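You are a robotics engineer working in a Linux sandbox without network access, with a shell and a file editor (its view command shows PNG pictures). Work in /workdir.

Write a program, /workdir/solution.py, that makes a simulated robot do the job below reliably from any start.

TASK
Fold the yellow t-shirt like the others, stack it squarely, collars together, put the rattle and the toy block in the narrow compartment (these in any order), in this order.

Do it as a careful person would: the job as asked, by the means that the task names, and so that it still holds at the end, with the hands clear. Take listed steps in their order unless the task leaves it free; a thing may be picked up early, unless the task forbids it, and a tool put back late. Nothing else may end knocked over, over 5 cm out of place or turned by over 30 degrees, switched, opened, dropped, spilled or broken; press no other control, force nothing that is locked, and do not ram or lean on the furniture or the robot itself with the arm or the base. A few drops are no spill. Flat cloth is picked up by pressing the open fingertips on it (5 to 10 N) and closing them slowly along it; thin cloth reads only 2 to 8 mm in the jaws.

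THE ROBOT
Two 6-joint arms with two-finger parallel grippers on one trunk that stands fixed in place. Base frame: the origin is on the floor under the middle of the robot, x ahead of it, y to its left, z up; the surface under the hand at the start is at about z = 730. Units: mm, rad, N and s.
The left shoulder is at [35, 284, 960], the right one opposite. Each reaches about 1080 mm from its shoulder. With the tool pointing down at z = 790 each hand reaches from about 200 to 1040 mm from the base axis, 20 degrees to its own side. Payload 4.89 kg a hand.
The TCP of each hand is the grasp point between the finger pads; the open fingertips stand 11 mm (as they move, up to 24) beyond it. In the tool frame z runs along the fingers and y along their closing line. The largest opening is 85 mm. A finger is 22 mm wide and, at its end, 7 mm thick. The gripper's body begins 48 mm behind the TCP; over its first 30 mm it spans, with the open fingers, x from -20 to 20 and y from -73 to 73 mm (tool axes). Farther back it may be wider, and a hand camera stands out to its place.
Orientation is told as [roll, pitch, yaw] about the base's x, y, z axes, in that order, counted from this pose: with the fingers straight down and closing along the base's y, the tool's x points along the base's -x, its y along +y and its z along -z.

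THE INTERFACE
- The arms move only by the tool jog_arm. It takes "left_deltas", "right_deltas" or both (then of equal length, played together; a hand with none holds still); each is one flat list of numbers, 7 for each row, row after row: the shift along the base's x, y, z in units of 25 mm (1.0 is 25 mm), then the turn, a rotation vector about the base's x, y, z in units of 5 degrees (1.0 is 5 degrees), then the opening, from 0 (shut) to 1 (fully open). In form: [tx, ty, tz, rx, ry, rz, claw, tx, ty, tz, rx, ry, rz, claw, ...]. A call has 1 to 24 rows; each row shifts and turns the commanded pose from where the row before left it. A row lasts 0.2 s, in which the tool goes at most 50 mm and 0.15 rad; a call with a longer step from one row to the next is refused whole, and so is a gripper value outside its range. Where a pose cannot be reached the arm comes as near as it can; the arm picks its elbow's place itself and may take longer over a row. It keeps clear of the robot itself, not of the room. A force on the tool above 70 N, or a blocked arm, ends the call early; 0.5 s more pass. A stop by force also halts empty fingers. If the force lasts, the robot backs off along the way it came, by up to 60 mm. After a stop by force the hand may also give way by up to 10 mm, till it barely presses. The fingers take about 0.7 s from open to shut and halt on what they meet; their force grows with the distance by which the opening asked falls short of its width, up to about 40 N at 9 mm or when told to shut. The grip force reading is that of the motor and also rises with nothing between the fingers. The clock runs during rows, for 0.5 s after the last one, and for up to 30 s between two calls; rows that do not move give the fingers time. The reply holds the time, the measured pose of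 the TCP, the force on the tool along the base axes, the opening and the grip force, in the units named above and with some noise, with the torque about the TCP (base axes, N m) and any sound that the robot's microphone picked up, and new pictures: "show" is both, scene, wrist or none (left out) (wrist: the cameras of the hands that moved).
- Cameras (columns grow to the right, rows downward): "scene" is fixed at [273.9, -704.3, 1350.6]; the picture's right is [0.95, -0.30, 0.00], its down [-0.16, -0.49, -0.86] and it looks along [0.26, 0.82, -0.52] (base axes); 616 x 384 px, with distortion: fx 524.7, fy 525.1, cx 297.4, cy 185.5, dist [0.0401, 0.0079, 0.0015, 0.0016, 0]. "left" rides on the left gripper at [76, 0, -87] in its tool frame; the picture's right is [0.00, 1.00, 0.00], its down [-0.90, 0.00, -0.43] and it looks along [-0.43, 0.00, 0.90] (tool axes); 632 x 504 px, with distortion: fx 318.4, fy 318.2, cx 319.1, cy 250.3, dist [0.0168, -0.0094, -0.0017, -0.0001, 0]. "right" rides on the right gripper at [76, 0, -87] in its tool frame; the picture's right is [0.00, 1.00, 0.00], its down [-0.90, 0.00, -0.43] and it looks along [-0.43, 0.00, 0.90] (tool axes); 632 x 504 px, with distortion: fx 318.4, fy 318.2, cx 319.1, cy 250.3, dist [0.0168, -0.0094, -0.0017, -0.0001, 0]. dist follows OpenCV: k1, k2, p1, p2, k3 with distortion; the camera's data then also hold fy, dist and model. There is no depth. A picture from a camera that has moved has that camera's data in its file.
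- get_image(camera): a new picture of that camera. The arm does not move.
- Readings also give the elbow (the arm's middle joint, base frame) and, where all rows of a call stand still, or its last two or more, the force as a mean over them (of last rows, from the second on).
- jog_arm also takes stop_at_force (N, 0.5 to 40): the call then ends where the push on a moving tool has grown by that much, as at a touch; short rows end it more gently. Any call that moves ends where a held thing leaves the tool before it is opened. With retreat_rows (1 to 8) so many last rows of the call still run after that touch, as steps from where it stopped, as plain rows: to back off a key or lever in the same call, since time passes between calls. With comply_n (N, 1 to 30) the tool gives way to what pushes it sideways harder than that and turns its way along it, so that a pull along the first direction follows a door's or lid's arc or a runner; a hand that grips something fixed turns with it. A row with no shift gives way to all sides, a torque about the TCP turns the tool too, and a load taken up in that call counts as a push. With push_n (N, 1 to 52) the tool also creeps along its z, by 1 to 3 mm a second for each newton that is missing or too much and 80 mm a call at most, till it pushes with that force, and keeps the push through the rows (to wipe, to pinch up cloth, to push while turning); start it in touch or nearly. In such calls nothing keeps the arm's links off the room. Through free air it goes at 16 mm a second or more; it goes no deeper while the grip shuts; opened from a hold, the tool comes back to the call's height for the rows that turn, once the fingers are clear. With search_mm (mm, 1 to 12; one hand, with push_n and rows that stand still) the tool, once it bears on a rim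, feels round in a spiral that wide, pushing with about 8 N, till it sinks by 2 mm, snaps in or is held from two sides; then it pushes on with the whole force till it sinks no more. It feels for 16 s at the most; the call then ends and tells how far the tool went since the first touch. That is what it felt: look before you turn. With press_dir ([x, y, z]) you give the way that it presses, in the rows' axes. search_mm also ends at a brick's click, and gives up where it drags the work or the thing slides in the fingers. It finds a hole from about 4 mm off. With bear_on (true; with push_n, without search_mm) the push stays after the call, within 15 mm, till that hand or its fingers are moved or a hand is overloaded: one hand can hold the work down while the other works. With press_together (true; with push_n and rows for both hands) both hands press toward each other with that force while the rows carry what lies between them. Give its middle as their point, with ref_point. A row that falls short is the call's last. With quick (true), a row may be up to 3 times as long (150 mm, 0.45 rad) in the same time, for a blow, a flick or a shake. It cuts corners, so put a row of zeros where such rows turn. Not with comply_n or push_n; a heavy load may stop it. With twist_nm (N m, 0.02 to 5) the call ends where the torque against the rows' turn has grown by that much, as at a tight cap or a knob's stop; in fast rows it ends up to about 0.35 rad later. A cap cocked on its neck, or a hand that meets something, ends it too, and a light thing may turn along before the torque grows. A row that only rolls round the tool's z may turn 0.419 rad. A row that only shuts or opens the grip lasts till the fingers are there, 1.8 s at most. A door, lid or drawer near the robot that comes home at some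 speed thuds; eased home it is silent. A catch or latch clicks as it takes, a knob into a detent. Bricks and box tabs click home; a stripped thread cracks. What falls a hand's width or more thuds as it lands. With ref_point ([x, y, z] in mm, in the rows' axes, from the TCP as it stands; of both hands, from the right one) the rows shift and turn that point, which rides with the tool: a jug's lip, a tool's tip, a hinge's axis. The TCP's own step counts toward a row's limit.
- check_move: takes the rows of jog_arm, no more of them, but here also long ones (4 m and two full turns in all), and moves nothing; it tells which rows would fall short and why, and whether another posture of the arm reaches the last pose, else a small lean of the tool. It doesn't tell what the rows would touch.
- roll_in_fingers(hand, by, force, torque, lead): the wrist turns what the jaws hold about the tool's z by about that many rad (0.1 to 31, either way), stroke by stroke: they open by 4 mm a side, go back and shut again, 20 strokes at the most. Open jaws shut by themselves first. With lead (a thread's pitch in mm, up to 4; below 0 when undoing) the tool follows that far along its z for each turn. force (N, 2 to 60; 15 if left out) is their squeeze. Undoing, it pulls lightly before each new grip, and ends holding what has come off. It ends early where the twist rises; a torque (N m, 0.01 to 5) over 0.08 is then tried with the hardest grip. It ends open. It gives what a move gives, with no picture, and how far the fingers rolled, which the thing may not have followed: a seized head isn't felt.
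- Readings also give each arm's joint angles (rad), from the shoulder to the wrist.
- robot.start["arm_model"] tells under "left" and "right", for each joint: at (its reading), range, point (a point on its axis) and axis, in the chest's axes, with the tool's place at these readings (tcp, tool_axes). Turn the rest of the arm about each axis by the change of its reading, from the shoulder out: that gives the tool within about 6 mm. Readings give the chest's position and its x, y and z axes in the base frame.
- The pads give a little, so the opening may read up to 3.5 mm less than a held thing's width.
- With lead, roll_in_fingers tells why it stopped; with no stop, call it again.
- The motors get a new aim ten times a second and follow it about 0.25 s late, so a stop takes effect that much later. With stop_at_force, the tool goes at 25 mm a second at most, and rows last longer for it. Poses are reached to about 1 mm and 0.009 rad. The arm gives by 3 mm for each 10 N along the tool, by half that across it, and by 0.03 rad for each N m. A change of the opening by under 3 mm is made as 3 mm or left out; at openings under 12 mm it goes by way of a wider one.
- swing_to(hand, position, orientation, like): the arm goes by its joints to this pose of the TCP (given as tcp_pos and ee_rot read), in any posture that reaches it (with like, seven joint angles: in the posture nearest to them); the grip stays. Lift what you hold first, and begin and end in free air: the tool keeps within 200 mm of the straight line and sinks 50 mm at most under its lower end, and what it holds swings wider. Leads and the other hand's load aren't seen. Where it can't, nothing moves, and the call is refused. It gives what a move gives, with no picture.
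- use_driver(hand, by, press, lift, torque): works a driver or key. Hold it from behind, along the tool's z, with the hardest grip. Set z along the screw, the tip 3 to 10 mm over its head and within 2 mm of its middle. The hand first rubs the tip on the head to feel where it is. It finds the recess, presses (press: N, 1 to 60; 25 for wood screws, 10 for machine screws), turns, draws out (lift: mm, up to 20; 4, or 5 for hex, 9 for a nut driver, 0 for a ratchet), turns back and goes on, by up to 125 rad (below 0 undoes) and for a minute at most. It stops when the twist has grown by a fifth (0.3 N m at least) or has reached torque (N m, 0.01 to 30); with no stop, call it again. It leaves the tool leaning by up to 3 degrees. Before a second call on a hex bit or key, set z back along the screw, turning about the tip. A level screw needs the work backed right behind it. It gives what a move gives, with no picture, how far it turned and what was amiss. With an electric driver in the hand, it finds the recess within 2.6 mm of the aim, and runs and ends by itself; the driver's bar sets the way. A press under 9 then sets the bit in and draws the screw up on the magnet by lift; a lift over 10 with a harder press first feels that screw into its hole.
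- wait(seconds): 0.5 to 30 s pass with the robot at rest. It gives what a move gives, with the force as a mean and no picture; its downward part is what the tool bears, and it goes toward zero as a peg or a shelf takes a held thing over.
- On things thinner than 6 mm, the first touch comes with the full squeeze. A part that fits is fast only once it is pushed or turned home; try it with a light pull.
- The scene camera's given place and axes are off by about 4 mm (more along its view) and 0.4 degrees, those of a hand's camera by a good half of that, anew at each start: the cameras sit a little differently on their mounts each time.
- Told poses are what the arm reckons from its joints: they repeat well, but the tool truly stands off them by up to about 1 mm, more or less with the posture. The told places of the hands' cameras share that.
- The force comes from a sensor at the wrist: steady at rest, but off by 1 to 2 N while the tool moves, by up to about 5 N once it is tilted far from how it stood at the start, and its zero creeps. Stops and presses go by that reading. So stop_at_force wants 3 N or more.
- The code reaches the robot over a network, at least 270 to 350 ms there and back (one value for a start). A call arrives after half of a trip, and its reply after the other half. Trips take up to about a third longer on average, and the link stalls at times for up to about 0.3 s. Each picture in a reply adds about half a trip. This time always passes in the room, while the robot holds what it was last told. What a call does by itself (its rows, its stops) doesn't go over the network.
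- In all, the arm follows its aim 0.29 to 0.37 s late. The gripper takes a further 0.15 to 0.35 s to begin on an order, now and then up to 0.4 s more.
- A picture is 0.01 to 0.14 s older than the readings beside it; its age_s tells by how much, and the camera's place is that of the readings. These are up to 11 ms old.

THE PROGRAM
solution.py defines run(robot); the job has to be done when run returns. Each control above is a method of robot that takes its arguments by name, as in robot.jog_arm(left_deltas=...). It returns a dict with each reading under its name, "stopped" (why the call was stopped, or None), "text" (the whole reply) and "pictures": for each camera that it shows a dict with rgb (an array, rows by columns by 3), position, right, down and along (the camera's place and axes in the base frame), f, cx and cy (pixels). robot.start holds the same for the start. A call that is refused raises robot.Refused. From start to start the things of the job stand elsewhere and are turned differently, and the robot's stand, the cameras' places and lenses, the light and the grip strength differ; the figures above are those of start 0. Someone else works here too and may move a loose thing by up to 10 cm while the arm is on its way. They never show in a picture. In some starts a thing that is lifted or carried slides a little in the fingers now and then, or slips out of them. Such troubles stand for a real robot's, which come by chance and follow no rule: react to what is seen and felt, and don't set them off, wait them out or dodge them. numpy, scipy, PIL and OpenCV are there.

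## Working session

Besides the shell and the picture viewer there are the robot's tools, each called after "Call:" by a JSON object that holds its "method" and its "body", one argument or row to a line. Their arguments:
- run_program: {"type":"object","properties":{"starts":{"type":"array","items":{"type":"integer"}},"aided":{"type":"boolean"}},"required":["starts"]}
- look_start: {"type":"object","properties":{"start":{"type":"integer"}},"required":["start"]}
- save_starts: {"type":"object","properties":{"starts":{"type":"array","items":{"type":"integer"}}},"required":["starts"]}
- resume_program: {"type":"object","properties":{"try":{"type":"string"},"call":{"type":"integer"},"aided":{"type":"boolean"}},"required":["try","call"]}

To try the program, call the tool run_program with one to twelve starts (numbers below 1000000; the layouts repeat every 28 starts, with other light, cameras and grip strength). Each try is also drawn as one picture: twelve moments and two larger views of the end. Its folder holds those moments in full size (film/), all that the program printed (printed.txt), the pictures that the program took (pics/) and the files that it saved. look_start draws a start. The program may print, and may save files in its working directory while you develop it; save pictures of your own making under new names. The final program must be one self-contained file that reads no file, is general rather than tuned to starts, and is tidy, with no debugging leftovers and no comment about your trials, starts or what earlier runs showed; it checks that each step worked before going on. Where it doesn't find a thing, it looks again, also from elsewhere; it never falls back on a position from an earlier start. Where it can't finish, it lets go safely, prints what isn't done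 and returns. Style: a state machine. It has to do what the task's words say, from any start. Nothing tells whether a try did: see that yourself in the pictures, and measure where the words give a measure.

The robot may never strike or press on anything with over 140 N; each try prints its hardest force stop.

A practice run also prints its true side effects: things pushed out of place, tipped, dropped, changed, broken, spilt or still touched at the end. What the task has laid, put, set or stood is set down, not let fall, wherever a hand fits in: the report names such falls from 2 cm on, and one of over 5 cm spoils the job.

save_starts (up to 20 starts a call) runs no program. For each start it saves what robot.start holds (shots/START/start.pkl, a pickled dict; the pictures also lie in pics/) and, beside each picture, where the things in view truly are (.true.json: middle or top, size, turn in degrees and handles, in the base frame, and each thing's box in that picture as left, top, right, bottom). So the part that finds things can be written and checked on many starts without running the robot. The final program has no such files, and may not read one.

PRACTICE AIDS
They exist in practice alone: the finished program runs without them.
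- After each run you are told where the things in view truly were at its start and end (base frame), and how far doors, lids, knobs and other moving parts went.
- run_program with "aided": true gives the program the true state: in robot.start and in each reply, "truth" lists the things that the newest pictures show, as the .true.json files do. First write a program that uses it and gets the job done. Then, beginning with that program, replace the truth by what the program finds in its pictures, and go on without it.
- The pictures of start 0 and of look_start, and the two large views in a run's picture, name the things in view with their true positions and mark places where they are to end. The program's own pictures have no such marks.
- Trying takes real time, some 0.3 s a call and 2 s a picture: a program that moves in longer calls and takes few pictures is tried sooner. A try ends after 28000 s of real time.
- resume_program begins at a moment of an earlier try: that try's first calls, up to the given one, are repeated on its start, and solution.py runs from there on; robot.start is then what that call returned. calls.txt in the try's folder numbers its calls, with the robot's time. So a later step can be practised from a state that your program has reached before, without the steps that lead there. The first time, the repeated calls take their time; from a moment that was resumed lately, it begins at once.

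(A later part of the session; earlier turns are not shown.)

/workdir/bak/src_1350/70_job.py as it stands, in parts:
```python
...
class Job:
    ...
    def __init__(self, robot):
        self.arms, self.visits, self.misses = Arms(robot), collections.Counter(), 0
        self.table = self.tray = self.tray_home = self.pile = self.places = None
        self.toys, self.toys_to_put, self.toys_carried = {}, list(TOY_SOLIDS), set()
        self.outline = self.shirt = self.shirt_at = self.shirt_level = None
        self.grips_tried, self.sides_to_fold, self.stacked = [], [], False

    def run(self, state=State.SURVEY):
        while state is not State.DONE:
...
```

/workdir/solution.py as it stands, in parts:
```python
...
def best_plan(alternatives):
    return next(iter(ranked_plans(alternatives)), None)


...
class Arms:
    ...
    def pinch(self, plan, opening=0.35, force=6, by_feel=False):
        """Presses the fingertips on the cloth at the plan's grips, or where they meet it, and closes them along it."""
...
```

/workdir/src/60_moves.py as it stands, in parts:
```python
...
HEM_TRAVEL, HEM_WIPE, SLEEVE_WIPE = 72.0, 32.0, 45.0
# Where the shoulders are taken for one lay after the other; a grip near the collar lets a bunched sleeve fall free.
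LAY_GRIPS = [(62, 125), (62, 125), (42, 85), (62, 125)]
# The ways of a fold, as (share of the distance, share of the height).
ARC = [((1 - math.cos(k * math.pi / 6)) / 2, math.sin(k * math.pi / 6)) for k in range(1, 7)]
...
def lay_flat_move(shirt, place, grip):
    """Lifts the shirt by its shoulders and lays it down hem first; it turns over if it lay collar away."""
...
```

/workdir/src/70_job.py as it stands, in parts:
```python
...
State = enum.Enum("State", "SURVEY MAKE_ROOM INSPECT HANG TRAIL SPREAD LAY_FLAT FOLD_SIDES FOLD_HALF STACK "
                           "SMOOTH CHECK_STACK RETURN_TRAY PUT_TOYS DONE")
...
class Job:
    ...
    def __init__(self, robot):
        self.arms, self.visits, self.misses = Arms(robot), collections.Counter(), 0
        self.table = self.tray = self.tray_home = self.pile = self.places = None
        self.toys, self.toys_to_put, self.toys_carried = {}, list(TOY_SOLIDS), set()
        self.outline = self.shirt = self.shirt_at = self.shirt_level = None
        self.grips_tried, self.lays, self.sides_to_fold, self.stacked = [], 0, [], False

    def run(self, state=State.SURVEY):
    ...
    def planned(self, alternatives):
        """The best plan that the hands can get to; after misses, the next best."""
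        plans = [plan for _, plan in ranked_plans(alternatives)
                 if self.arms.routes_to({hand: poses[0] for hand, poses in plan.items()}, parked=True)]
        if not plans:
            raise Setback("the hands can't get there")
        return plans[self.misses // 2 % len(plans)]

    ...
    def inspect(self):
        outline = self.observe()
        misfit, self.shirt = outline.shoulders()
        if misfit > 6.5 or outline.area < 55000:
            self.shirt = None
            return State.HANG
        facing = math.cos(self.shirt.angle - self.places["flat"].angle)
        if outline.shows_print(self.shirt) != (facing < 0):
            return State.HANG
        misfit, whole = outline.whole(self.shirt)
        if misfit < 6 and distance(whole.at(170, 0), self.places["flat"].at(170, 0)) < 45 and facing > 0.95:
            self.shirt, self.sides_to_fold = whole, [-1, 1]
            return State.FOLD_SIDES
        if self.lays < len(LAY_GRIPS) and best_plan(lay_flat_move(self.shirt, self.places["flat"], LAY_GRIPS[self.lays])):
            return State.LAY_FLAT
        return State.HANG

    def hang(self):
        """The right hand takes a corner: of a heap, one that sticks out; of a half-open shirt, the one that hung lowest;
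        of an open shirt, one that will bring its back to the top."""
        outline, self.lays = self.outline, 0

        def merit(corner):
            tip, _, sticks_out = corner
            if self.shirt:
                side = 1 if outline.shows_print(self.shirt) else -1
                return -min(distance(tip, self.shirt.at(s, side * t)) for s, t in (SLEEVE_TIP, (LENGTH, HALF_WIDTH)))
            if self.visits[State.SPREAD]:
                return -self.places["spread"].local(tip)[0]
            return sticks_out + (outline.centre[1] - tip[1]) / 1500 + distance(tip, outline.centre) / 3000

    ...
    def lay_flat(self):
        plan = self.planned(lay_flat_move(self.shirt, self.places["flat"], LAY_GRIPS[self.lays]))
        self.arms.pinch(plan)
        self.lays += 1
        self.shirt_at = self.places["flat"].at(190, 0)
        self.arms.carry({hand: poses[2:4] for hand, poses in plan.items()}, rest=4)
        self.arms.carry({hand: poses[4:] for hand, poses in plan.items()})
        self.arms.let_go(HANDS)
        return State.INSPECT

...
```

View /workdir/tmp/b.png

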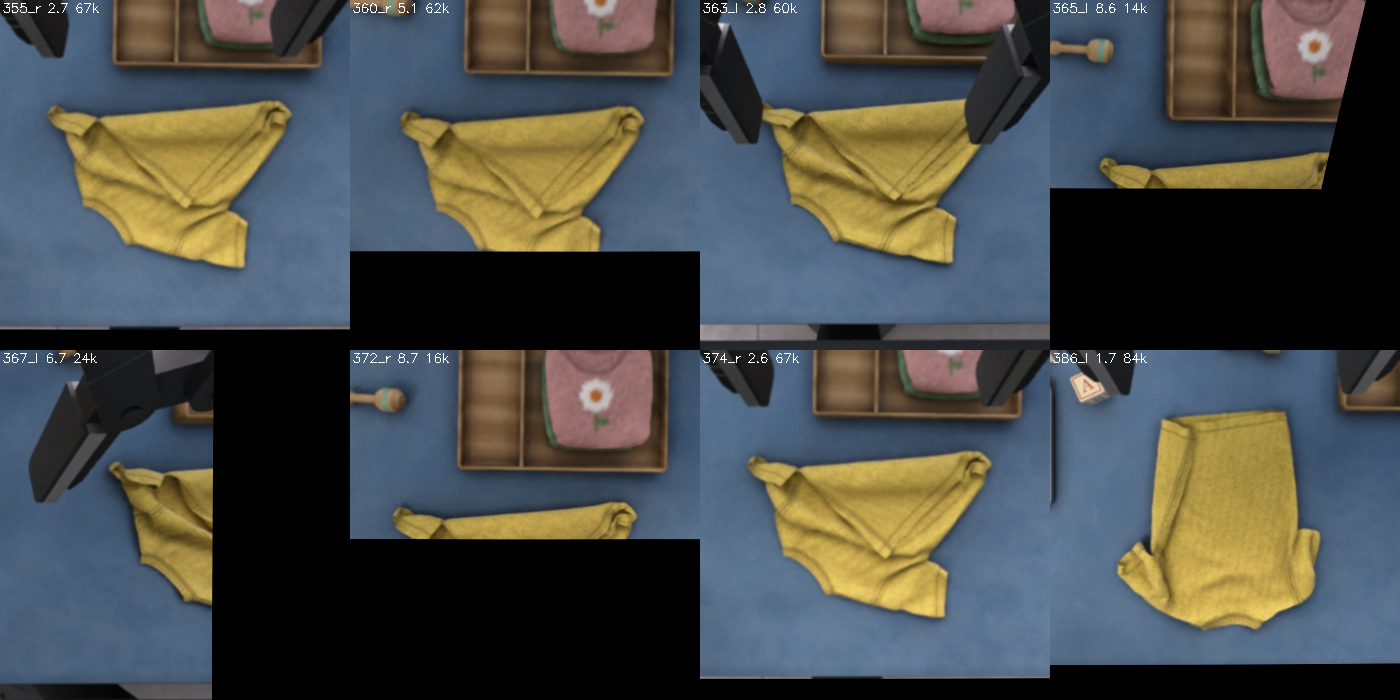

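```bash
cd /workdir && cat tmp/e5.py; cat tools/build.py; sed -n 1,30p src/10_base.py; grep -n "def pinch" -A32 src/30_motion.py; cat src/50_shirt.py | sed -n 1,119p
```

```text
def run(robot):
    job=Job(robot);job.arms.measure_empty_width()
    t=TableMap();job.table=t
    job.tray=Frame(722,-131,rad(-1));job.tray_home=Frame(606,-128,rad(-8));job.pile=Frame(724,-182,0)
    pics_=[job.arms.look(job.tray_home.origin+s,FAR) for s in ((70,0),(-200, 100), (200, 300), (-200, 560), (200, 560))]
    for p in pics_: t.add(p)
    t.find_edges(job.tray_home);job.toys={"rattle":Frame(714,166,rad(-5)),"toy block":Frame(640,414,rad(-66))}
    job.shirt_at,job.shirt_level=t.grid.points[t.cloth].mean(0),TABLE
    job.locate_loaded_tray();t.settle(job.tray,job.toys.values())
    room=t.room(t.taken|t.under(job.tray))
    job.places={k:best_place(w,t,room,job.toys.values())[1] for k,w in WORK.items()}
    job.lays=2;state=State.INSPECT
    while state in (State.INSPECT,State.LAY_FLAT):
        state=getattr(job,state.name.lower())();print(state)
#!/usr/bin/env python3
# build.py final | build.py [stop=A,B] [from=runs/X/sNNN_STATE.bin] [max=HANG:2,..] [first=STATE]
import sys,glob,base64,os,py_compile
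os.chdir('/workdir')
src=''.join(open(f).read() for f in sorted(glob.glob('src/[1-9]0_*.py')))
a=dict(x.split('=',1) if '=' in x else (x,1) for x in sys.argv[1:])
if 'final' not in a:
    blob,first,n='','SURVEY',0
    if 'from' in a:
        blob=base64.b64encode(open(a['from'],'rb').read()).decode();b=os.path.basename(a['from'])[:-4];n=int(b[1:4]);first=b[5:]
    mx={k:int(v) for k,v in (x.split(':') for x in a.get('max','').split(',') if x)}
    src+=open('tools/dev_tail.py').read()+f"\nSTOP_AT={a.get('stop','').split(',')}\nMAX_VISITS={mx}\nCALL0={n}\nFIRST={a.get('first',first)!r}\nBLOB={blob!r}\n"
    if 'extra' in a: src+=open(a['extra']).read()
open('solution.py','w').write(src);py_compile.compile('solution.py',doraise=True)
"""Folds the yellow t-shirt, stacks it on the pile and puts the two toys into the narrow compartment.

Lengths are in mm and angles in rad, in the base frame. A pose of a hand is the vector
[x, y, z, yaw, lean_x, lean_y]: the lean is the tilt of the fingers from straight down, as a
level vector that points the way they tilt.
"""
import collections
import contextlib
import enum
import itertools
import math

import cv2
import numpy as np
from scipy import ndimage, optimize
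from scipy.spatial.transform import Rotation

HANDS = ("left", "right")
OTHER = {"left": "right", "right": "left"}
SIDE = {"left": 1, "right": -1}
TABLE = 730.0
rad = math.radians


class Setback(Exception):
    """A step did not work out; the job goes on from a new look at things."""


class NotFound(Setback):
    """The pictures don't show the thing, so the next look is taken with another camera."""
127:    def pinch(self, plan, opening=0.35, force=6, by_feel=False):
128-        """Presses the fingertips on the cloth at the plan's grips, or where they meet it, and closes them along it."""
129-        touch = {"stop_at_force": 4} if by_feel else {}
130-        try:
131-            self.travel({hand: poses[0] for hand, poses in plan.items()}, opening)
132-            self.follow({hand: [poses[1]] for hand, poses in plan.items()}, pace=35, **touch)
133-        except Setback as setback:
134-            raise Missed(str(setback)) from setback
135-        try:
136-            self.set_jaws(plan, [opening, opening, opening / 2, 0.0], push_n=force)
137-        except Setback:
138-            self.set_jaws(plan, [0.0])
139-        if not all(self.holds(hand) for hand in plan):
140-            self.let_go(list(plan))
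141-            raise Missed("the cloth was missed")
142-
143-    def carry(self, paths, pace=35.0, rest=0):
144-        self.follow(paths, pace, rest)
145-        if not all(self.holds(hand) for hand in paths):
146-            raise Setback("what was carried has slipped from the fingers")
147-
148-    def let_go(self, hands, opening=0.42):
149-        """Opens the fingers and draws them up and away."""
150-        self.set_jaws(hands, [opening] * 3)
151-        self.lift_off(hands)
152-
153-    def lift_off(self, hands):
154-        above = {hand: self.pose(hand) for hand in hands}
155-        for hand, pose in above.items():
156-            higher = leaned_into_reach(hand, raised(backed_off(pose, 40), pose[2] + 70))
157-            above[hand] = [backed_off(pose, 70) if higher is None else higher]
158-        self.follow(above, pace=35)
159-
# ---------------------------------------------------------------- the shirt's shape

def traced(corners, step):
    """Points at even steps along the line through the corners."""
    run = np.r_[0, np.cumsum(np.linalg.norm(np.diff(corners, axis=0), axis=1))]
    stations = np.linspace(0, run[-1], max(2, round(run[-1] / step) + 1))
    return np.c_[np.interp(stations, run, corners[:, 0]), np.interp(stations, run, corners[:, 1])]


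def mirrored(half):
    return np.vstack([half[::-1] * [1, -1], half])


def depth_field(grid, mask):
    """How far each cell lies inside the mask; below 0 outside."""
    return grid.cell * (ndimage.distance_transform_edt(mask) - ndimage.distance_transform_edt(~mask) + 0.5 - mask)


# In the shirt's frame s runs from the tips of the collar to the hem.
LENGTH, HALF_WIDTH = 346.0, 126.0
SLEEVE_TIP = (92.0, 205.0)
HALF_PATTERN = np.array([(10, 0), (8, 22), (0, 44), (12, 50), (40, 110), SLEEVE_TIP, (160, 164), (149, 130),
                         (LENGTH, HALF_WIDTH), (LENGTH, 0)])
PATTERN = mirrored(HALF_PATTERN)
SHOULDER_LINE = traced(mirrored(np.vstack([HALF_PATTERN[:5], (51, 130)])), 5)
BODY_LINE = traced(np.array([(190, -129), (LENGTH, -HALF_WIDTH), (LENGTH, HALF_WIDTH), (190, 129)]), 10)
PATTERN_GRID = Grid((170, 0), 500, 2.0)
PATTERN_DEPTH = depth_field(PATTERN_GRID, cv2.fillPoly(np.zeros((500, 500), np.uint8),
                                                       [PATTERN_GRID.index(PATTERN).round().astype(np.int32)], 1) > 0)


class Outline:
    """The shirt as it is seen from above."""

    def __init__(self, grid, mask, flower):
        self.grid, self.mask = grid, mask
        self.points, self.flower = grid.points[mask], grid.points[mask & flower]
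        self.centre, self.area = self.points.mean(0), mask.sum() * grid.cell ** 2
        self.depth = depth_field(grid, mask)
        contours = cv2.findContours(mask.astype(np.uint8), cv2.RETR_EXTERNAL, cv2.CHAIN_APPROX_NONE)[0]
        rim = ndimage.gaussian_filter1d(max(contours, key=len)[:, 0].astype(float), 1.0, axis=0, mode="wrap")
        self.rim = traced(grid.corner + grid.cell * np.vstack([rim, rim[:1]]), 2.0)[:-1]

    def depth_at(self, points):
        return self.grid.sample(self.depth, points)

    def inward(self, span):
        """At each point of the rim, the direction that halves its corner, with arms of this span."""
        chord = np.roll(self.rim, -round(span / 2), 0) - np.roll(self.rim, round(span / 2), 0)
        return np.arctan2(-chord[:, 0], chord[:, 1])

    def corners(self):
        """(tip, inward direction, how far it sticks out: 0 to 1) of the outline's points."""
        def bare_share(radius):
            kernel = disc(2 * radius / self.grid.cell).astype(np.float32)
            return 1 - self.grid.sample(cv2.filter2D(self.mask.astype(np.float32), -1, kernel / kernel.sum()), self.rim)

        sharp, lonely = bare_share(16), bare_share(45)
        peaks = (sharp == ndimage.maximum_filter1d(sharp, 17, mode="wrap")) & (sharp > 0.6)
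        return list(zip(self.rim[peaks], self.inward(20)[peaks], ((sharp + lonely) / 2)[peaks]))

    def misfits(self, place, line):
        frame = Frame(*place)
        beyond = np.minimum(PATTERN_GRID.sample(PATTERN_DEPTH, frame.local(self.rim[::12])) + 12, 0)
        return np.r_[self.depth_at(frame.place(line)), beyond / 4] / math.sqrt(len(line))

    def fitted(self, line, guesses):
        """(misfit in mm, Frame) of the best match of this part of the pattern with the rim."""
        distinct = []
        for guess in sorted(guesses, key=lambda place: np.abs(self.misfits(place, line)).sum()):
            if len(distinct) < 10 and all(distance(guess, other) > 15 for other in distinct):
                distinct.append(guess)
        fits = [optimize.least_squares(self.misfits, guess, args=(line,), loss="soft_l1", f_scale=0.4,
                                       x_scale=[1, 1, 0.01], max_nfev=30) for guess in distinct]
        best = min(fits, key=lambda fit: fit.cost)
        return np.linalg.norm(best.fun), Frame(*best.x)

    def shoulders(self):
        """(misfit, the shirt's frame) as told by the collar and the shoulders alone."""
        return self.fitted(SHOULDER_LINE, [[*(dip - 10 * heading(way)), way]
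                                           for dip, inward in zip(self.rim[::2], self.inward(90)[::2])
                                           for way in inward + np.array([-0.2, 0, 0.2])])

    def whole(self, frame):
        """(misfit, the shirt's frame) as told by all its edges but the sleeves'."""
        return self.fitted(np.vstack([SHOULDER_LINE[6:-6:2], BODY_LINE]), [[*frame.origin, frame.angle]])

    def shows_print(self, frame):
        s, t = frame.local(self.flower).T
        return ((s > 50) & (s < 190) & (np.abs(t) < 60)).sum() * self.grid.cell ** 2 > 40

    def across(self, frame, first, last):
        """The right and the left edge between two stations along the frame."""
        s, t = frame.local(self.rim).T
        band = t[(s > first) & (s < last)]
        if len(band) < 4:
            raise Setback("the shirt isn't where it was laid")
        return band.min(), band.max()

    def along(self, frame, right, left):
        """The near and the far edge between two lines along the frame."""
        return self.across(frame.moved(0, -math.pi / 2), -left, -right)

    def squared(self, frame):
        """(frame, length, width) of the folded shirt; the frame stands at its middle, turned to its sides."""
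        for _ in range(2):
            near, far = self.along(frame, -55, 55)
            stations = np.linspace(near + 45, min(far - 25, near + 250), 9)
            edges = np.array([self.across(frame, s - 8, s + 8) for s in stations])
            slope, shift = np.polyfit(stations - (near + far) / 2, edges.mean(1), 1)
            frame = Frame(*frame.at((near + far) / 2, shift), frame.angle + slope)
        return frame, far - near, np.ptp(frame.local(self.rim)[:, 1])

    def bulge(self, frame, length):
        """How far anything sticks out from the sides of the folded shirt."""
        edges = np.array([self.across(frame, s - 3, s + 3) for s in np.arange(25 - length / 2, length / 2 - 8, 4)])
        return ((edges - np.median(edges, 0)) * [-1, 1]).max()
```

```bash
cd /workdir && python3 - <<'E'
import re
p='src/60_moves.py';s=open(p).read()
s=s.replace('''# Where the shoulders are taken for one lay after the other; a grip near the collar lets a bunched sleeve fall free.
LAY_GRIPS = [(62, 125), (62, 125), (42, 85), (62, 125)]
''','''# Where the shoulders are taken, round after round of laying flat; a grip near the collar lets a bunched sleeve fall free.
WIDE_GRIP, MIDDLE_GRIP, NARROW_GRIP = (62, 125), (54, 108), (42, 88)
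LAY_ROUNDS = [[WIDE_GRIP, WIDE_GRIP], [WIDE_GRIP, WIDE_GRIP], [NARROW_GRIP, MIDDLE_GRIP, WIDE_GRIP]]
''')
open(p,'w').write(s)
p='src/70_job.py';s=open(p).read()
s=s.replace('''        self.grips_tried, self.lays, self.sides_to_fold, self.stacked = [], 0, [], False
''','''        self.grips_tried, self.sides_to_fold, self.stacked = [], [], False
        self.lay_rounds, self.lays = collections.deque(LAY_ROUNDS), 0
''')
s=s.replace('''        if self.lays < len(LAY_GRIPS) and best_plan(lay_flat_move(self.shirt, self.places["flat"], LAY_GRIPS[self.lays])):
            return State.LAY_FLAT
        return State.HANG
''','''        return State.LAY_FLAT if self.lays < len(self.lay_rounds[0]) and best_plan(self.next_lay()) else State.HANG

    def next_lay(self):
        return lay_flat_move(self.shirt, self.places["flat"], self.lay_rounds[0][self.lays])
''')
s=s.replace('''        outline, self.lays = self.outline, 0

''','''        if self.lays:
            self.lay_rounds.rotate(-1)
        outline, self.lays = self.outline, 0

''')
s=s.replace('''        plan = self.planned(lay_flat_move(self.shirt, self.places["flat"], LAY_GRIPS[self.lays]))
        self.arms.pinch(plan)
        self.lays += 1
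''','''        move, self.lays = self.next_lay(), self.lays + 1
        plan = self.planned(move)
        self.arms.pinch(plan)
''')
open(p,'w').write(s)
E
grep -n "lay_flat_move\|LAY_GRIPS" src/*.py tmp/tp.py tools/*.py; python3 tools/build.py final; python3 tmp/un.py; cp solution.py bak/final_2020.py; awk 'length>125' solution.py | wc -l; awk '{ if (length>m) m=length } END {print m}' solution.py
```

```text
src/60_moves.py:39:def lay_flat_move(shirt, place, grip):
src/70_job.py:368:        return lay_flat_move(self.shirt, self.places["flat"], self.lay_rounds[0][self.lays])
tmp/tp.py:43:        j.o+=' lay '+c(best_plan(lay_flat_move(G,W,LAY_GRIPS[0])))+'/'+c(best_plan(lay_flat_move(G,W,LAY_GRIPS[2])))
attrs never read set()
1708 lines; longest [124, 124, 124, 124, 123, 123, 123, 122, 122, 122, 122, 121]
["# The tray's frame points the way the collars do; the narrow compartment lies at one of its ends.", "# In the shirt's frame s runs from the tips of the collar to the hem.", '# Where the shoulders are taken, round after round of laying flat; a grip near the collar lets a bunched sleeve fall free.', '# The ways of a fold, as (share of the distance, share of the height).', '# ---- finding things', '# ---- making room', '# ---- the toys', '# ---- spreading the shirt', '# ---- folding and stacking', '# ---- when something goes wrong']
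['print(', 'print(', 'print(', 'print(', 'print(', 'print(', 'print(', 'print(', 'print(']
0
124
```

Call:
{"method": "run_program", "body": {
  "starts": [616,617,618,619,620,621,622,623,624,625,632,633]
}}

```text
start 616: the program ran to its end; ended at 468 s after 167 calls; force stops 0; side effects: none; picture: runs/058_start616/film.png
truly, at the start (base frame, mm): baby t-shirt middle [420.0, -149.0, 753.0], its own corners (two of the hem, then the upper outer ends) [[459.0, -86.0, 765.0], [486.0, -236.0, 732.0], [328.0, -180.0, 731.0], [439.0, -70.0, 757.0]], the middle of its top edge [454.0, -76.0, 732.0], 25% lying open; rattle middle [728.0, 197.0, 748.0], turned 7.0 degrees; narrow compartment top [717.0, -88.0, 735.0], turned -98.0 degrees; toy block middle [597.0, 210.0, 750.0], turned 83.0 degrees; folded baby t-shirt middle [696.0, -248.0, 765.0], turned -97.0 degrees; folded baby t-shirt middle [693.0, -250.0, 745.0], turned -100.0 degrees; gift tray middle [701.0, -196.0, 743.0], turned -98.0 degrees; square plate middle [650.0, 490.0, 738.0], turned -90.0 degrees; boxwood sprig middle [643.0, 640.0, 798.0], turned -90.0 degrees
truly, at the end (base frame, mm): baby t-shirt middle [693.0, -244.0, 786.0], its own corners (two of the hem, then the upper outer ends) [[778.0, -186.0, 779.0], [759.0, -306.0, 779.0], [730.0, -216.0, 787.0], [720.0, -292.0, 792.0]], the middle of its top edge [781.0, -249.0, 777.0], 29% lying open; rattle middle [759.0, -95.0, 753.0], turned 81.0 degrees; narrow compartment top [718.0, -88.0, 735.0], turned -98.0 degrees; toy block middle [650.0, -80.0, 755.0], turned 82.0 degrees; tealight holder middle [370.0, 750.0, 741.0], turned -90.0 degrees; walnut block middle [485.0, 708.0, 745.0], turned -90.0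 degrees; napkin middle [413.0, 498.0, 748.0], its own corners [[439.0, 519.0, 731.0], [476.0, 453.0, 769.0], [411.0, 461.0, 781.0], [396.0, 587.0, 731.0]], 15% lying open; billy button flower middle [590.0, 673.0, 769.0], turned -90.0 degrees; pink spray rose middle [645.0, 703.0, 801.0], turned -90.0 degrees; boxwood sprig middle [643.0, 640.0, 798.0], turned -90.0 degrees; stem vase middle [590.0, 738.0, 770.0], turned -90.0 degrees; stem rack middle [615.0, 708.0, 745.0], turned -90.0 degrees; folded baby t-shirt middle [699.0, -249.0, 765.0], turned -96.0 degrees; folded baby t-shirt middle [695.0, -251.0, 745.0], turned -99.0 degrees
Setback in PUT_TOYS: a move was stopped: stopped in row 9 (right hand): the held thing left the tool; the commanded pose is now the measured one.
The job is done.

start 617: the program ran to its end; ended at 551 s after 175 calls; force stops 0; side effects: none; picture: runs/058_start617/film.png
truly, at the start (base frame, mm): baby t-shirt middle [628.0, -180.0, 753.0], its own corners (two of the hem, then the upper outer ends) [[680.0, -128.0, 765.0], [672.0, -279.0, 732.0], [531.0, -189.0, 731.0], [664.0, -107.0, 757.0]], the middle of its top edge [678.0, -117.0, 732.0], 25% lying open; rattle middle [1045.0, 66.0, 748.0], turned -5.0 degrees; narrow compartment top [864.0, 0.0, 735.0], turned -89.0 degrees; toy block middle [849.0, 222.0, 750.0], turned 108.0 degrees; folded baby t-shirt middle [869.0, -162.0, 765.0], turned -88.0 degrees; folded baby t-shirt middle [865.0, -159.0, 745.0], turned -91.0 degrees; gift tray middle [865.0, -110.0, 743.0], turned -89.0 degrees; napkin middle [613.0, 548.0, 748.0], its own corners [[639.0, 569.0, 731.0], [676.0, 503.0, 769.0], [611.0, 511.0, 781.0], [596.0, 637.0, 731.0]],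 15% lying open
truly, at the end (base frame, mm): baby t-shirt middle [869.0, -153.0, 787.0], its own corners (two of the hem, then the upper outer ends) [[940.0, -127.0, 782.0], [928.0, -171.0, 786.0], [896.0, -103.0, 794.0], [903.0, -192.0, 784.0]], the middle of its top edge [957.0, -134.0, 770.0], 27% lying open; rattle middle [918.0, 5.0, 753.0], turned -90.0 degrees; narrow compartment top [861.0, 3.0, 735.0], turned -89.0 degrees; toy block middle [798.0, 4.0, 755.0], turned 91.0 degrees; tealight holder middle [570.0, 800.0, 741.0], turned -90.0 degrees; napkin middle [613.0, 548.0, 748.0], its own corners [[639.0, 569.0, 731.0], [676.0, 503.0, 769.0], [611.0, 511.0, 781.0], [596.0, 637.0, 731.0]], 15% lying open
Setback in FOLD_SIDES: a hand fell short of its aim.
The job is done.

start 618: the program ran to its end; ended at 425 s after 148 calls; force stops 0; side effects: none; picture: runs/058_start618/film.png
truly, at the start (base frame, mm): baby t-shirt middle [414.0, -218.0, 753.0], its own corners (two of the hem, then the upper outer ends) [[456.0, -157.0, 765.0], [474.0, -308.0, 732.0], [320.0, -242.0, 731.0], [437.0, -139.0, 757.0]], the middle of its top edge [452.0, -147.0, 732.0], 25% lying open; rattle middle [708.0, 53.0, 748.0], turned 21.0 degrees; narrow compartment top [714.0, -190.0, 735.0], turned -97.0 degrees; toy block middle [902.0, 223.0, 750.0], turned 135.0 degrees; folded baby t-shirt middle [696.0, -351.0, 765.0], turned -96.0 degrees; folded baby t-shirt middle [693.0, -353.0, 745.0], turned -99.0 degrees; gift tray middle [700.0, -299.0, 743.0], turned -97.0 degrees; square plate middle [650.0, 490.0, 738.0], turned -90.0 degrees; napkin middle [413.0, 498.0, 748.0], its own corners [[439.0, 519.0, 731.0], [476.0, 453.0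, 769.0], [411.0, 461.0, 781.0], [396.0, 587.0, 731.0]], 15% lying open
truly, at the end (base frame, mm): baby t-shirt middle [694.0, -348.0, 788.0], its own corners (two of the hem, then the upper outer ends) [[757.0, -321.0, 783.0], [756.0, -390.0, 781.0], [713.0, -317.0, 794.0], [714.0, -396.0, 791.0]], the middle of its top edge [787.0, -365.0, 774.0], 29% lying open; rattle middle [763.0, -197.0, 753.0], turned -98.0 degrees; narrow compartment top [714.0, -190.0, 735.0], turned -97.0 degrees; toy block middle [643.0, -182.0, 755.0], turned 82.0 degrees; napkin middle [413.0, 498.0, 748.0], its own corners [[439.0, 519.0, 731.0], [476.0, 453.0, 769.0], [411.0, 461.0, 781.0], [396.0, 587.0, 731.0]], 15% lying open; folded baby t-shirt middle [696.0, -351.0, 765.0], turned -96.0 degrees; folded baby t-shirt middle [693.0, -353.0, 745.0], turned -99.0 degrees; gift tray middle [700.0, -299.0, 743.0], turned -97.0 degrees
The job is done.

start 619: the program ran to its end; ended at 511 s after 172 calls; force stops 0; side effects: none; picture: runs/058_start619/film.png
truly, at the start (base frame, mm): baby t-shirt middle [574.0, -260.0, 753.0], its own corners (two of the hem, then the upper outer ends) [[626.0, -208.0, 765.0], [618.0, -360.0, 732.0], [477.0, -269.0, 731.0], [610.0, -187.0, 757.0]], the middle of its top edge [624.0, -197.0, 732.0], 25% lying open; rattle middle [896.0, 130.0, 748.0], turned -24.0 degrees; narrow compartment top [832.0, -116.0, 735.0], turned -83.0 degrees; toy block middle [733.0, 136.0, 750.0], turned -23.0 degrees; folded baby t-shirt middle [854.0, -276.0, 765.0], turned -82.0 degrees; folded baby t-shirt middle [851.0, -269.0, 745.0], turned -85.0 degrees; gift tray middle [845.0, -225.0, 743.0], turned -83.0 degrees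; napkin middle [563.0, 448.0, 748.0], its own corners [[589.0, 469.0, 731.0], [626.0, 403.0, 769.0], [561.0, 411.0, 781.0], [546.0, 537.0, 731.0]], 15% lying open
truly, at the end (base frame, mm): baby t-shirt middle [844.0, -276.0, 787.0], its own corners (two of the hem, then the upper outer ends) [[913.0, -219.0, 782.0], [916.0, -313.0, 783.0], [855.0, -246.0, 789.0], [869.0, -294.0, 781.0]], the middle of its top edge [934.0, -259.0, 777.0], 30% lying open; rattle middle [880.0, -117.0, 753.0], turned -86.0 degrees; narrow compartment top [832.0, -118.0, 735.0], turned -83.0 degrees; toy block middle [765.0, -127.0, 755.0], turned -83.0 degrees; napkin middle [563.0, 448.0, 748.0], its own corners [[589.0, 469.0, 731.0], [626.0, 403.0, 769.0], [561.0, 411.0, 781.0], [546.0, 537.0, 731.0]], 15% lying open
The job is done.

start 620: the program ran to its end; ended at 463 s after 154 calls; force stops 0; side effects: none; picture: runs/058_start620/film.png
truly, at the start (base frame, mm): baby t-shirt middle [518.0, -124.0, 753.0], its own corners (two of the hem, then the upper outer ends) [[574.0, -76.0, 765.0], [554.0, -226.0, 732.0], [420.0, -124.0, 731.0], [559.0, -54.0, 757.0]], the middle of its top edge [572.0, -65.0, 732.0], 25% lying open; rattle middle [905.0, 137.0, 748.0], turned -39.0 degrees; narrow compartment top [788.0, -45.0, 735.0], turned -84.0 degrees; toy block middle [760.0, 128.0, 750.0], turned 79.0 degrees; folded baby t-shirt middle [807.0, -206.0, 765.0], turned -83.0 degrees; folded baby t-shirt middle [805.0, -199.0, 745.0], turned -86.0 degrees; gift tray middle [799.0, -155.0, 743.0], turned -84.0 degrees; napkin middle [513.0, 598.0, 748.0], its own corners [[539.0, 619.0, 731.0], [576.0, 553.0, 769.0], [511.0, 561.0, 781.0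], [496.0, 687.0, 731.0]], 15% lying open
truly, at the end (base frame, mm): baby t-shirt middle [788.0, -206.0, 786.0], its own corners (two of the hem, then the upper outer ends) [[848.0, -163.0, 791.0], [881.0, -240.0, 789.0], [810.0, -171.0, 789.0], [805.0, -234.0, 784.0]], the middle of its top edge [875.0, -204.0, 786.0], 28% lying open; rattle middle [831.0, -45.0, 753.0], turned -85.0 degrees; narrow compartment top [785.0, -46.0, 735.0], turned -84.0 degrees; toy block middle [717.0, -56.0, 755.0], turned 6.0 degrees; napkin middle [513.0, 598.0, 748.0], its own corners [[539.0, 619.0, 731.0], [576.0, 553.0, 769.0], [511.0, 561.0, 781.0], [496.0, 687.0, 731.0]], 15% lying open
The job is done.

start 621: the program ran to its end; ended at 525 s after 181 calls; force stops 0; side effects: none; picture: runs/058_start621/film.png
truly, at the start (base frame, mm): baby t-shirt middle [553.0, -290.0, 753.0], its own corners (two of the hem, then the upper outer ends) [[606.0, -238.0, 765.0], [596.0, -389.0, 732.0], [456.0, -296.0, 731.0], [590.0, -217.0, 757.0]], the middle of its top edge [604.0, -227.0, 732.0], 25% lying open; rattle middle [981.0, 45.0, 748.0], turned -3.0 degrees; narrow compartment top [810.0, -156.0, 735.0], turned -76.0 degrees; toy block middle [802.0, 258.0, 750.0], turned -26.0 degrees; folded baby t-shirt middle [852.0, -312.0, 765.0], turned -74.0 degrees; gift tray middle [837.0, -263.0, 743.0], turned -76.0 degrees; folded baby t-shirt middle [849.0, -304.0, 745.0], turned -77.0 degrees; napkin middle [563.0, 448.0, 748.0], its own corners [[589.0, 469.0, 731.0], [626.0, 403.0, 769.0], [561.0, 411.0, 781.0], [546.0, 537.0, 731.0]], 15% lying open
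truly, at the end (base frame, mm): baby t-shirt middle [835.0, -319.0, 787.0], its own corners (two of the hem, then the upper outer ends) [[899.0, -272.0, 784.0], [929.0, -337.0, 784.0], [838.0, -267.0, 793.0], [861.0, -350.0, 785.0]], the middle of its top edge [923.0, -301.0, 779.0], 28% lying open; rattle middle [854.0, -150.0, 753.0], turned -76.0 degrees; narrow compartment top [809.0, -159.0, 735.0], turned -76.0 degrees; toy block middle [743.0, -180.0, 755.0], turned -77.0 degrees; tealight holder middle [520.0, 700.0, 741.0], turned -90.0 degrees; walnut block middle [635.0, 658.0, 745.0], turned -90.0 degrees; napkin middle [563.0, 448.0, 748.0], its own corners [[589.0, 469.0, 731.0], [626.0, 403.0, 769.0], [561.0, 411.0, 781.0], [546.0, 537.0, 731.0]], 15% lying open
Setback in PUT_TOYS: the toy block was missed.
The job is done.

start 622: the program ran to its end; ended at 500 s after 173 calls; force stops 0; side effects: none; picture: runs/058_start622/film.png
truly, at the start (base frame, mm): baby t-shirt middle [532.0, -231.0, 753.0], its own corners (two of the hem, then the upper outer ends) [[581.0, -176.0, 765.0], [581.0, -328.0, 732.0], [435.0, -244.0, 731.0], [564.0, -156.0, 757.0]], the middle of its top edge [578.0, -165.0, 732.0], 25% lying open; rattle middle [958.0, 7.0, 748.0], turned 14.0 degrees; narrow compartment top [803.0, -183.0, 735.0], turned -93.0 degrees; toy block middle [858.0, 224.0, 750.0], turned -136.0 degrees; folded baby t-shirt middle [797.0, -345.0, 765.0], turned -92.0 degrees; folded baby t-shirt middle [794.0, -344.0, 745.0], turned -95.0 degrees; gift tray middle [797.0, -293.0, 743.0], turned -93.0 degrees
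truly, at the end (base frame, mm): baby t-shirt middle [786.0, -335.0, 786.0], its own corners (two of the hem, then the upper outer ends) [[857.0, -304.0, 788.0], [858.0, -378.0, 782.0], [799.0, -330.0, 784.0], [804.0, -373.0, 787.0]], the middle of its top edge [875.0, -316.0, 778.0], 30% lying open; rattle middle [846.0, -179.0, 753.0], turned 86.0 degrees; narrow compartment top [803.0, -180.0, 735.0], turned -93.0 degrees; toy block middle [736.0, -175.0, 755.0], turned 177.0 degrees; napkin middle [513.0, 498.0, 748.0], its own corners [[539.0, 519.0, 731.0], [576.0, 453.0, 769.0], [511.0, 461.0, 781.0], [496.0, 587.0, 731.0]], 15% lying open
The job is done.

start 623: the program ran to its end; ended at 510 s after 194 calls; force stops 0; side effects: none; picture: runs/058_start623/film.png
truly, at the start (base frame, mm): baby t-shirt middle [408.0, 216.0, 753.0], its own corners (two of the hem, then the upper outer ends) [[452.0, 276.0, 765.0], [466.0, 125.0, 732.0], [313.0, 194.0, 731.0], [433.0, 294.0, 757.0]], the middle of its top edge [448.0, 286.0, 732.0], 25% lying open; rattle middle [677.0, 362.0, 748.0], turned -4.0 degrees; narrow compartment top [705.0, 217.0, 735.0], turned -88.0 degrees; toy block middle [895.0, 264.0, 750.0], turned 92.0 degrees; folded baby t-shirt middle [713.0, 55.0, 765.0], turned -87.0 degrees; folded baby t-shirt middle [710.0, 59.0, 745.0], turned -90.0 degrees; gift tray middle [709.0, 107.0, 743.0], turned -88.0 degrees
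truly, at the end (base frame, mm): baby t-shirt middle [703.0, 53.0, 787.0], its own corners (two of the hem, then the upper outer ends) [[770.0, 97.0, 780.0], [786.0, -5.0, 784.0], [727.0, 88.0, 789.0], [730.0, 5.0, 789.0]], the middle of its top edge [794.0, 58.0, 777.0], 28% lying open; rattle middle [752.0, 216.0, 753.0], turned 90.0 degrees; narrow compartment top [705.0, 214.0, 735.0], turned -88.0 degrees; toy block middle [638.0, 206.0, 755.0], turned 2.0 degrees; napkin middle [414.0, 898.0, 748.0], its own corners [[439.0, 919.0, 731.0], [476.0, 853.0, 769.0], [411.0, 861.0, 781.0], [396.0, 987.0, 731.0]], 15% lying open
Setback in PUT_TOYS: a move was stopped: stopped in row 11 (left hand): the held thing left the tool; the commanded pose is now the measured one.
Setback in PUT_TOYS: what was carried has slipped from the fingers.
The job is done.

start 624: the program ran to its end; ended at 486 s after 166 calls; force stops 0; side effects: none; picture: runs/058_start624/film.png
truly, at the start (base frame, mm): baby t-shirt middle [479.0, -190.0, 753.0], its own corners (two of the hem, then the upper outer ends) [[522.0, -131.0, 765.0], [538.0, -282.0, 732.0], [384.0, -213.0, 731.0], [503.0, -113.0, 757.0]], the middle of its top edge [518.0, -120.0, 732.0], 25% lying open; rattle middle [785.0, 45.0, 748.0], turned -22.0 degrees; narrow compartment top [766.0, -117.0, 735.0], turned -101.0 degrees; toy block middle [695.0, 125.0, 750.0], turned 6.0 degrees; folded baby t-shirt middle [738.0, -276.0, 765.0], turned -100.0 degrees; folded baby t-shirt middle [735.0, -280.0, 745.0], turned -102.0 degrees; gift tray middle [745.0, -225.0, 743.0], turned -101.0 degrees
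truly, at the end (base frame, mm): baby t-shirt middle [722.0, -276.0, 787.0], its own corners (two of the hem, then the upper outer ends) [[805.0, -263.0, 781.0], [789.0, -312.0, 785.0], [748.0, -247.0, 789.0], [729.0, -330.0, 785.0]], the middle of its top edge [810.0, -290.0, 777.0], 26% lying open; rattle middle [801.0, -125.0, 753.0], turned 79.0 degrees; narrow compartment top [767.0, -118.0, 735.0], turned -100.0 degrees; toy block middle [695.0, -108.0, 755.0], turned -9.0 degrees
Setback in PUT_TOYS: the toy block was missed.
The job is done.

start 625: the program ran to its end; ended at 443 s after 151 calls; force stops 0; side effects: none; picture: runs/058_start625/film.png
truly, at the start (base frame, mm): baby t-shirt middle [379.0, -274.0, 753.0], its own corners (two of the hem, then the upper outer ends) [[420.0, -213.0, 765.0], [441.0, -363.0, 732.0], [285.0, -301.0, 731.0], [400.0, -196.0, 757.0]], the middle of its top edge [415.0, -203.0, 732.0], 25% lying open; rattle middle [829.0, -79.0, 748.0], turned -35.0 degrees; narrow compartment top [667.0, -213.0, 735.0], turned -93.0 degrees; toy block middle [607.0, 67.0, 750.0], turned 112.0 degrees; folded baby t-shirt middle [662.0, -374.0, 765.0], turned -92.0 degrees; folded baby t-shirt middle [658.0, -374.0, 745.0], turned -94.0 degrees; gift tray middle [662.0, -323.0, 743.0], turned -93.0 degrees; square plate middle [600.0, 440.0, 738.0], turned -90.0 degrees
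truly, at the end (base frame, mm): baby t-shirt middle [657.0, -386.0, 788.0], its own corners (two of the hem, then the upper outer ends) [[733.0, -360.0, 782.0], [729.0, -445.0, 780.0], [697.0, -354.0, 796.0], [661.0, -429.0, 788.0]], the middle of its top edge [749.0, -376.0, 777.0], 28% lying open; rattle middle [715.0, -228.0, 753.0], turned -93.0 degrees; narrow compartment top [666.0, -221.0, 735.0], turned -92.0 degrees; toy block middle [600.0, -225.0, 755.0], turned 88.0 degrees; tealight holder middle [320.0, 700.0, 741.0], turned -90.0 degrees; folded baby t-shirt middle [663.0, -382.0, 765.0], turned -91.0 degrees; napkin middle [363.0, 448.0, 748.0], its own corners [[388.0, 469.0, 731.0], [426.0, 403.0, 769.0], [361.0, 411.0, 781.0], [346.0, 537.0, 731.0]], 15% lying open; folded baby t-shirt middle [660.0, -381.0, 745.0], turned -93.0 degrees; gift tray middle [663.0, -331.0, 743.0], turned -92.0 degrees
The job is done.

start 632: the program ran to its end; ended at 508 s after 176 calls; force stops 0; side effects: none; picture: runs/058_start632/film.png
truly, at the start (base frame, mm): baby t-shirt middle [323.0, -119.0, 753.0], its own corners (two of the hem, then the upper outer ends) [[378.0, -69.0, 765.0], [361.0, -220.0, 732.0], [225.0, -121.0, 731.0], [363.0, -48.0, 757.0]], the middle of its top edge [376.0, -58.0, 732.0], 26% lying open; rattle middle [626.0, 160.0, 748.0], turned -4.0 degrees; narrow compartment top [621.0, -19.0, 735.0], turned -98.0 degrees; toy block middle [581.0, 311.0, 750.0], turned -66.0 degrees; folded baby t-shirt middle [601.0, -180.0, 765.0], turned -97.0 degrees; folded baby t-shirt middle [598.0, -182.0, 745.0], turned -99.0 degrees; gift tray middle [606.0, -128.0, 743.0], turned -98.0 degrees; square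 plate middle [550.0, 590.0, 738.0], turned -90.0 degrees; leaflet middle [779.0, 690.0, 863.0], turned -90.0 degrees
truly, at the end (base frame, mm): baby t-shirt middle [604.0, -183.0, 787.0], its own corners (two of the hem, then the upper outer ends) [[674.0, -148.0, 781.0], [667.0, -224.0, 780.0], [635.0, -143.0, 798.0], [633.0, -223.0, 791.0]], the middle of its top edge [694.0, -202.0, 774.0], 29% lying open; rattle middle [671.0, -27.0, 753.0], turned 81.0 degrees; narrow compartment top [623.0, -21.0, 735.0], turned -97.0 degrees; toy block middle [555.0, -12.0, 755.0], turned -98.0 degrees; square plate middle [550.0, 590.0, 738.0], turned -90.0 degrees; folded baby t-shirt middle [605.0, -181.0, 765.0], turned -96.0 degrees; folded baby t-shirt middle [601.0, -183.0, 745.0], turned -99.0 degrees
The job is done.

start 633: the program ran to its end; ended at 777 s after 209 calls; force stops 0; side effects: gift tray was pushed out of place; picture: runs/058_start633/film.png
truly, at the start (base frame, mm): baby t-shirt middle [316.0, -68.0, 753.0], its own corners (two of the hem, then the upper outer ends) [[365.0, -13.0, 765.0], [365.0, -164.0, 732.0], [219.0, -82.0, 731.0], [348.0, 7.0, 757.0]], the middle of its top edge [362.0, -2.0, 732.0], 25% lying open; rattle middle [690.0, 245.0, 748.0], turned -8.0 degrees; narrow compartment top [647.0, -20.0, 735.0], turned -111.0 degrees; toy block middle [679.0, 383.0, 750.0], turned 26.0 degrees; folded baby t-shirt middle [593.0, -172.0, 765.0], turned -109.0 degrees; folded baby t-shirt middle [590.0, -174.0, 745.0], turned -112.0 degrees; square plate middle [550.0, 590.0, 738.0], turned -90.0 degrees; gift tray middle [608.0, -123.0, 743.0], turned -111.0 degrees; leaflet middle [779.0, 690.0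, 863.0], turned -90.0 degrees; napkin middle [313.0, 598.0, 748.0], its own corners [[339.0, 619.0, 731.0], [376.0, 553.0, 769.0], [311.0, 561.0, 781.0], [296.0, 687.0, 731.0]], 15% lying open
truly, at the end (base frame, mm): baby t-shirt middle [584.0, -241.0, 787.0], its own corners (two of the hem, then the upper outer ends) [[669.0, -201.0, 787.0], [612.0, -327.0, 779.0], [622.0, -223.0, 791.0], [599.0, -278.0, 789.0]], the middle of its top edge [665.0, -287.0, 773.0], 31% lying open; rattle middle [695.0, -108.0, 750.0], turned -81.0 degrees; narrow compartment top [649.0, -88.0, 735.0], turned -114.0 degrees; toy block middle [593.0, -64.0, 755.0], turned -23.0 degrees; napkin middle [313.0, 598.0, 748.0], its own corners [[339.0, 619.0, 731.0], [376.0, 553.0, 769.0], [311.0, 561.0, 781.0], [296.0, 687.0, 731.0]], 15% lying open; walnut block middle [385.0, 808.0, 745.0], turned -90.0 degrees; folded baby t-shirt middle [586.0, -236.0, 765.0], turned -113.0 degrees; folded baby t-shirt middle [583.0, -237.0, 745.0], turned -115.0 degrees; square plate middle [550.0, 590.0, 738.0], turned -90.0 degrees; gift tray middle [604.0, -188.0, 743.0], turned -114.0 degrees
Setback in RETURN_TRAY: there is no spot for the rattle.
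Setback in RETURN_TRAY: there is no spot for the rattle.
Setback in RETURN_TRAY: there is no spot for the rattle.
Setback in RETURN_TRAY: there is no spot for the rattle.
Setback in RETURN_TRAY: there is no spot for the rattle.
Setback in RETURN_TRAY: there is no spot for the rattle.
Setback in RETURN_TRAY: there is no spot for the rattle.
Setback in RETURN_TRAY: there is no spot for the rattle.
Setback in RETURN_TRAY: there is no spot for the rattle.
Setback in RETURN_TRAY: there is no spot for the rattle.
Setback in RETURN_TRAY: there is no spot for the rattle.
The job is done.
```

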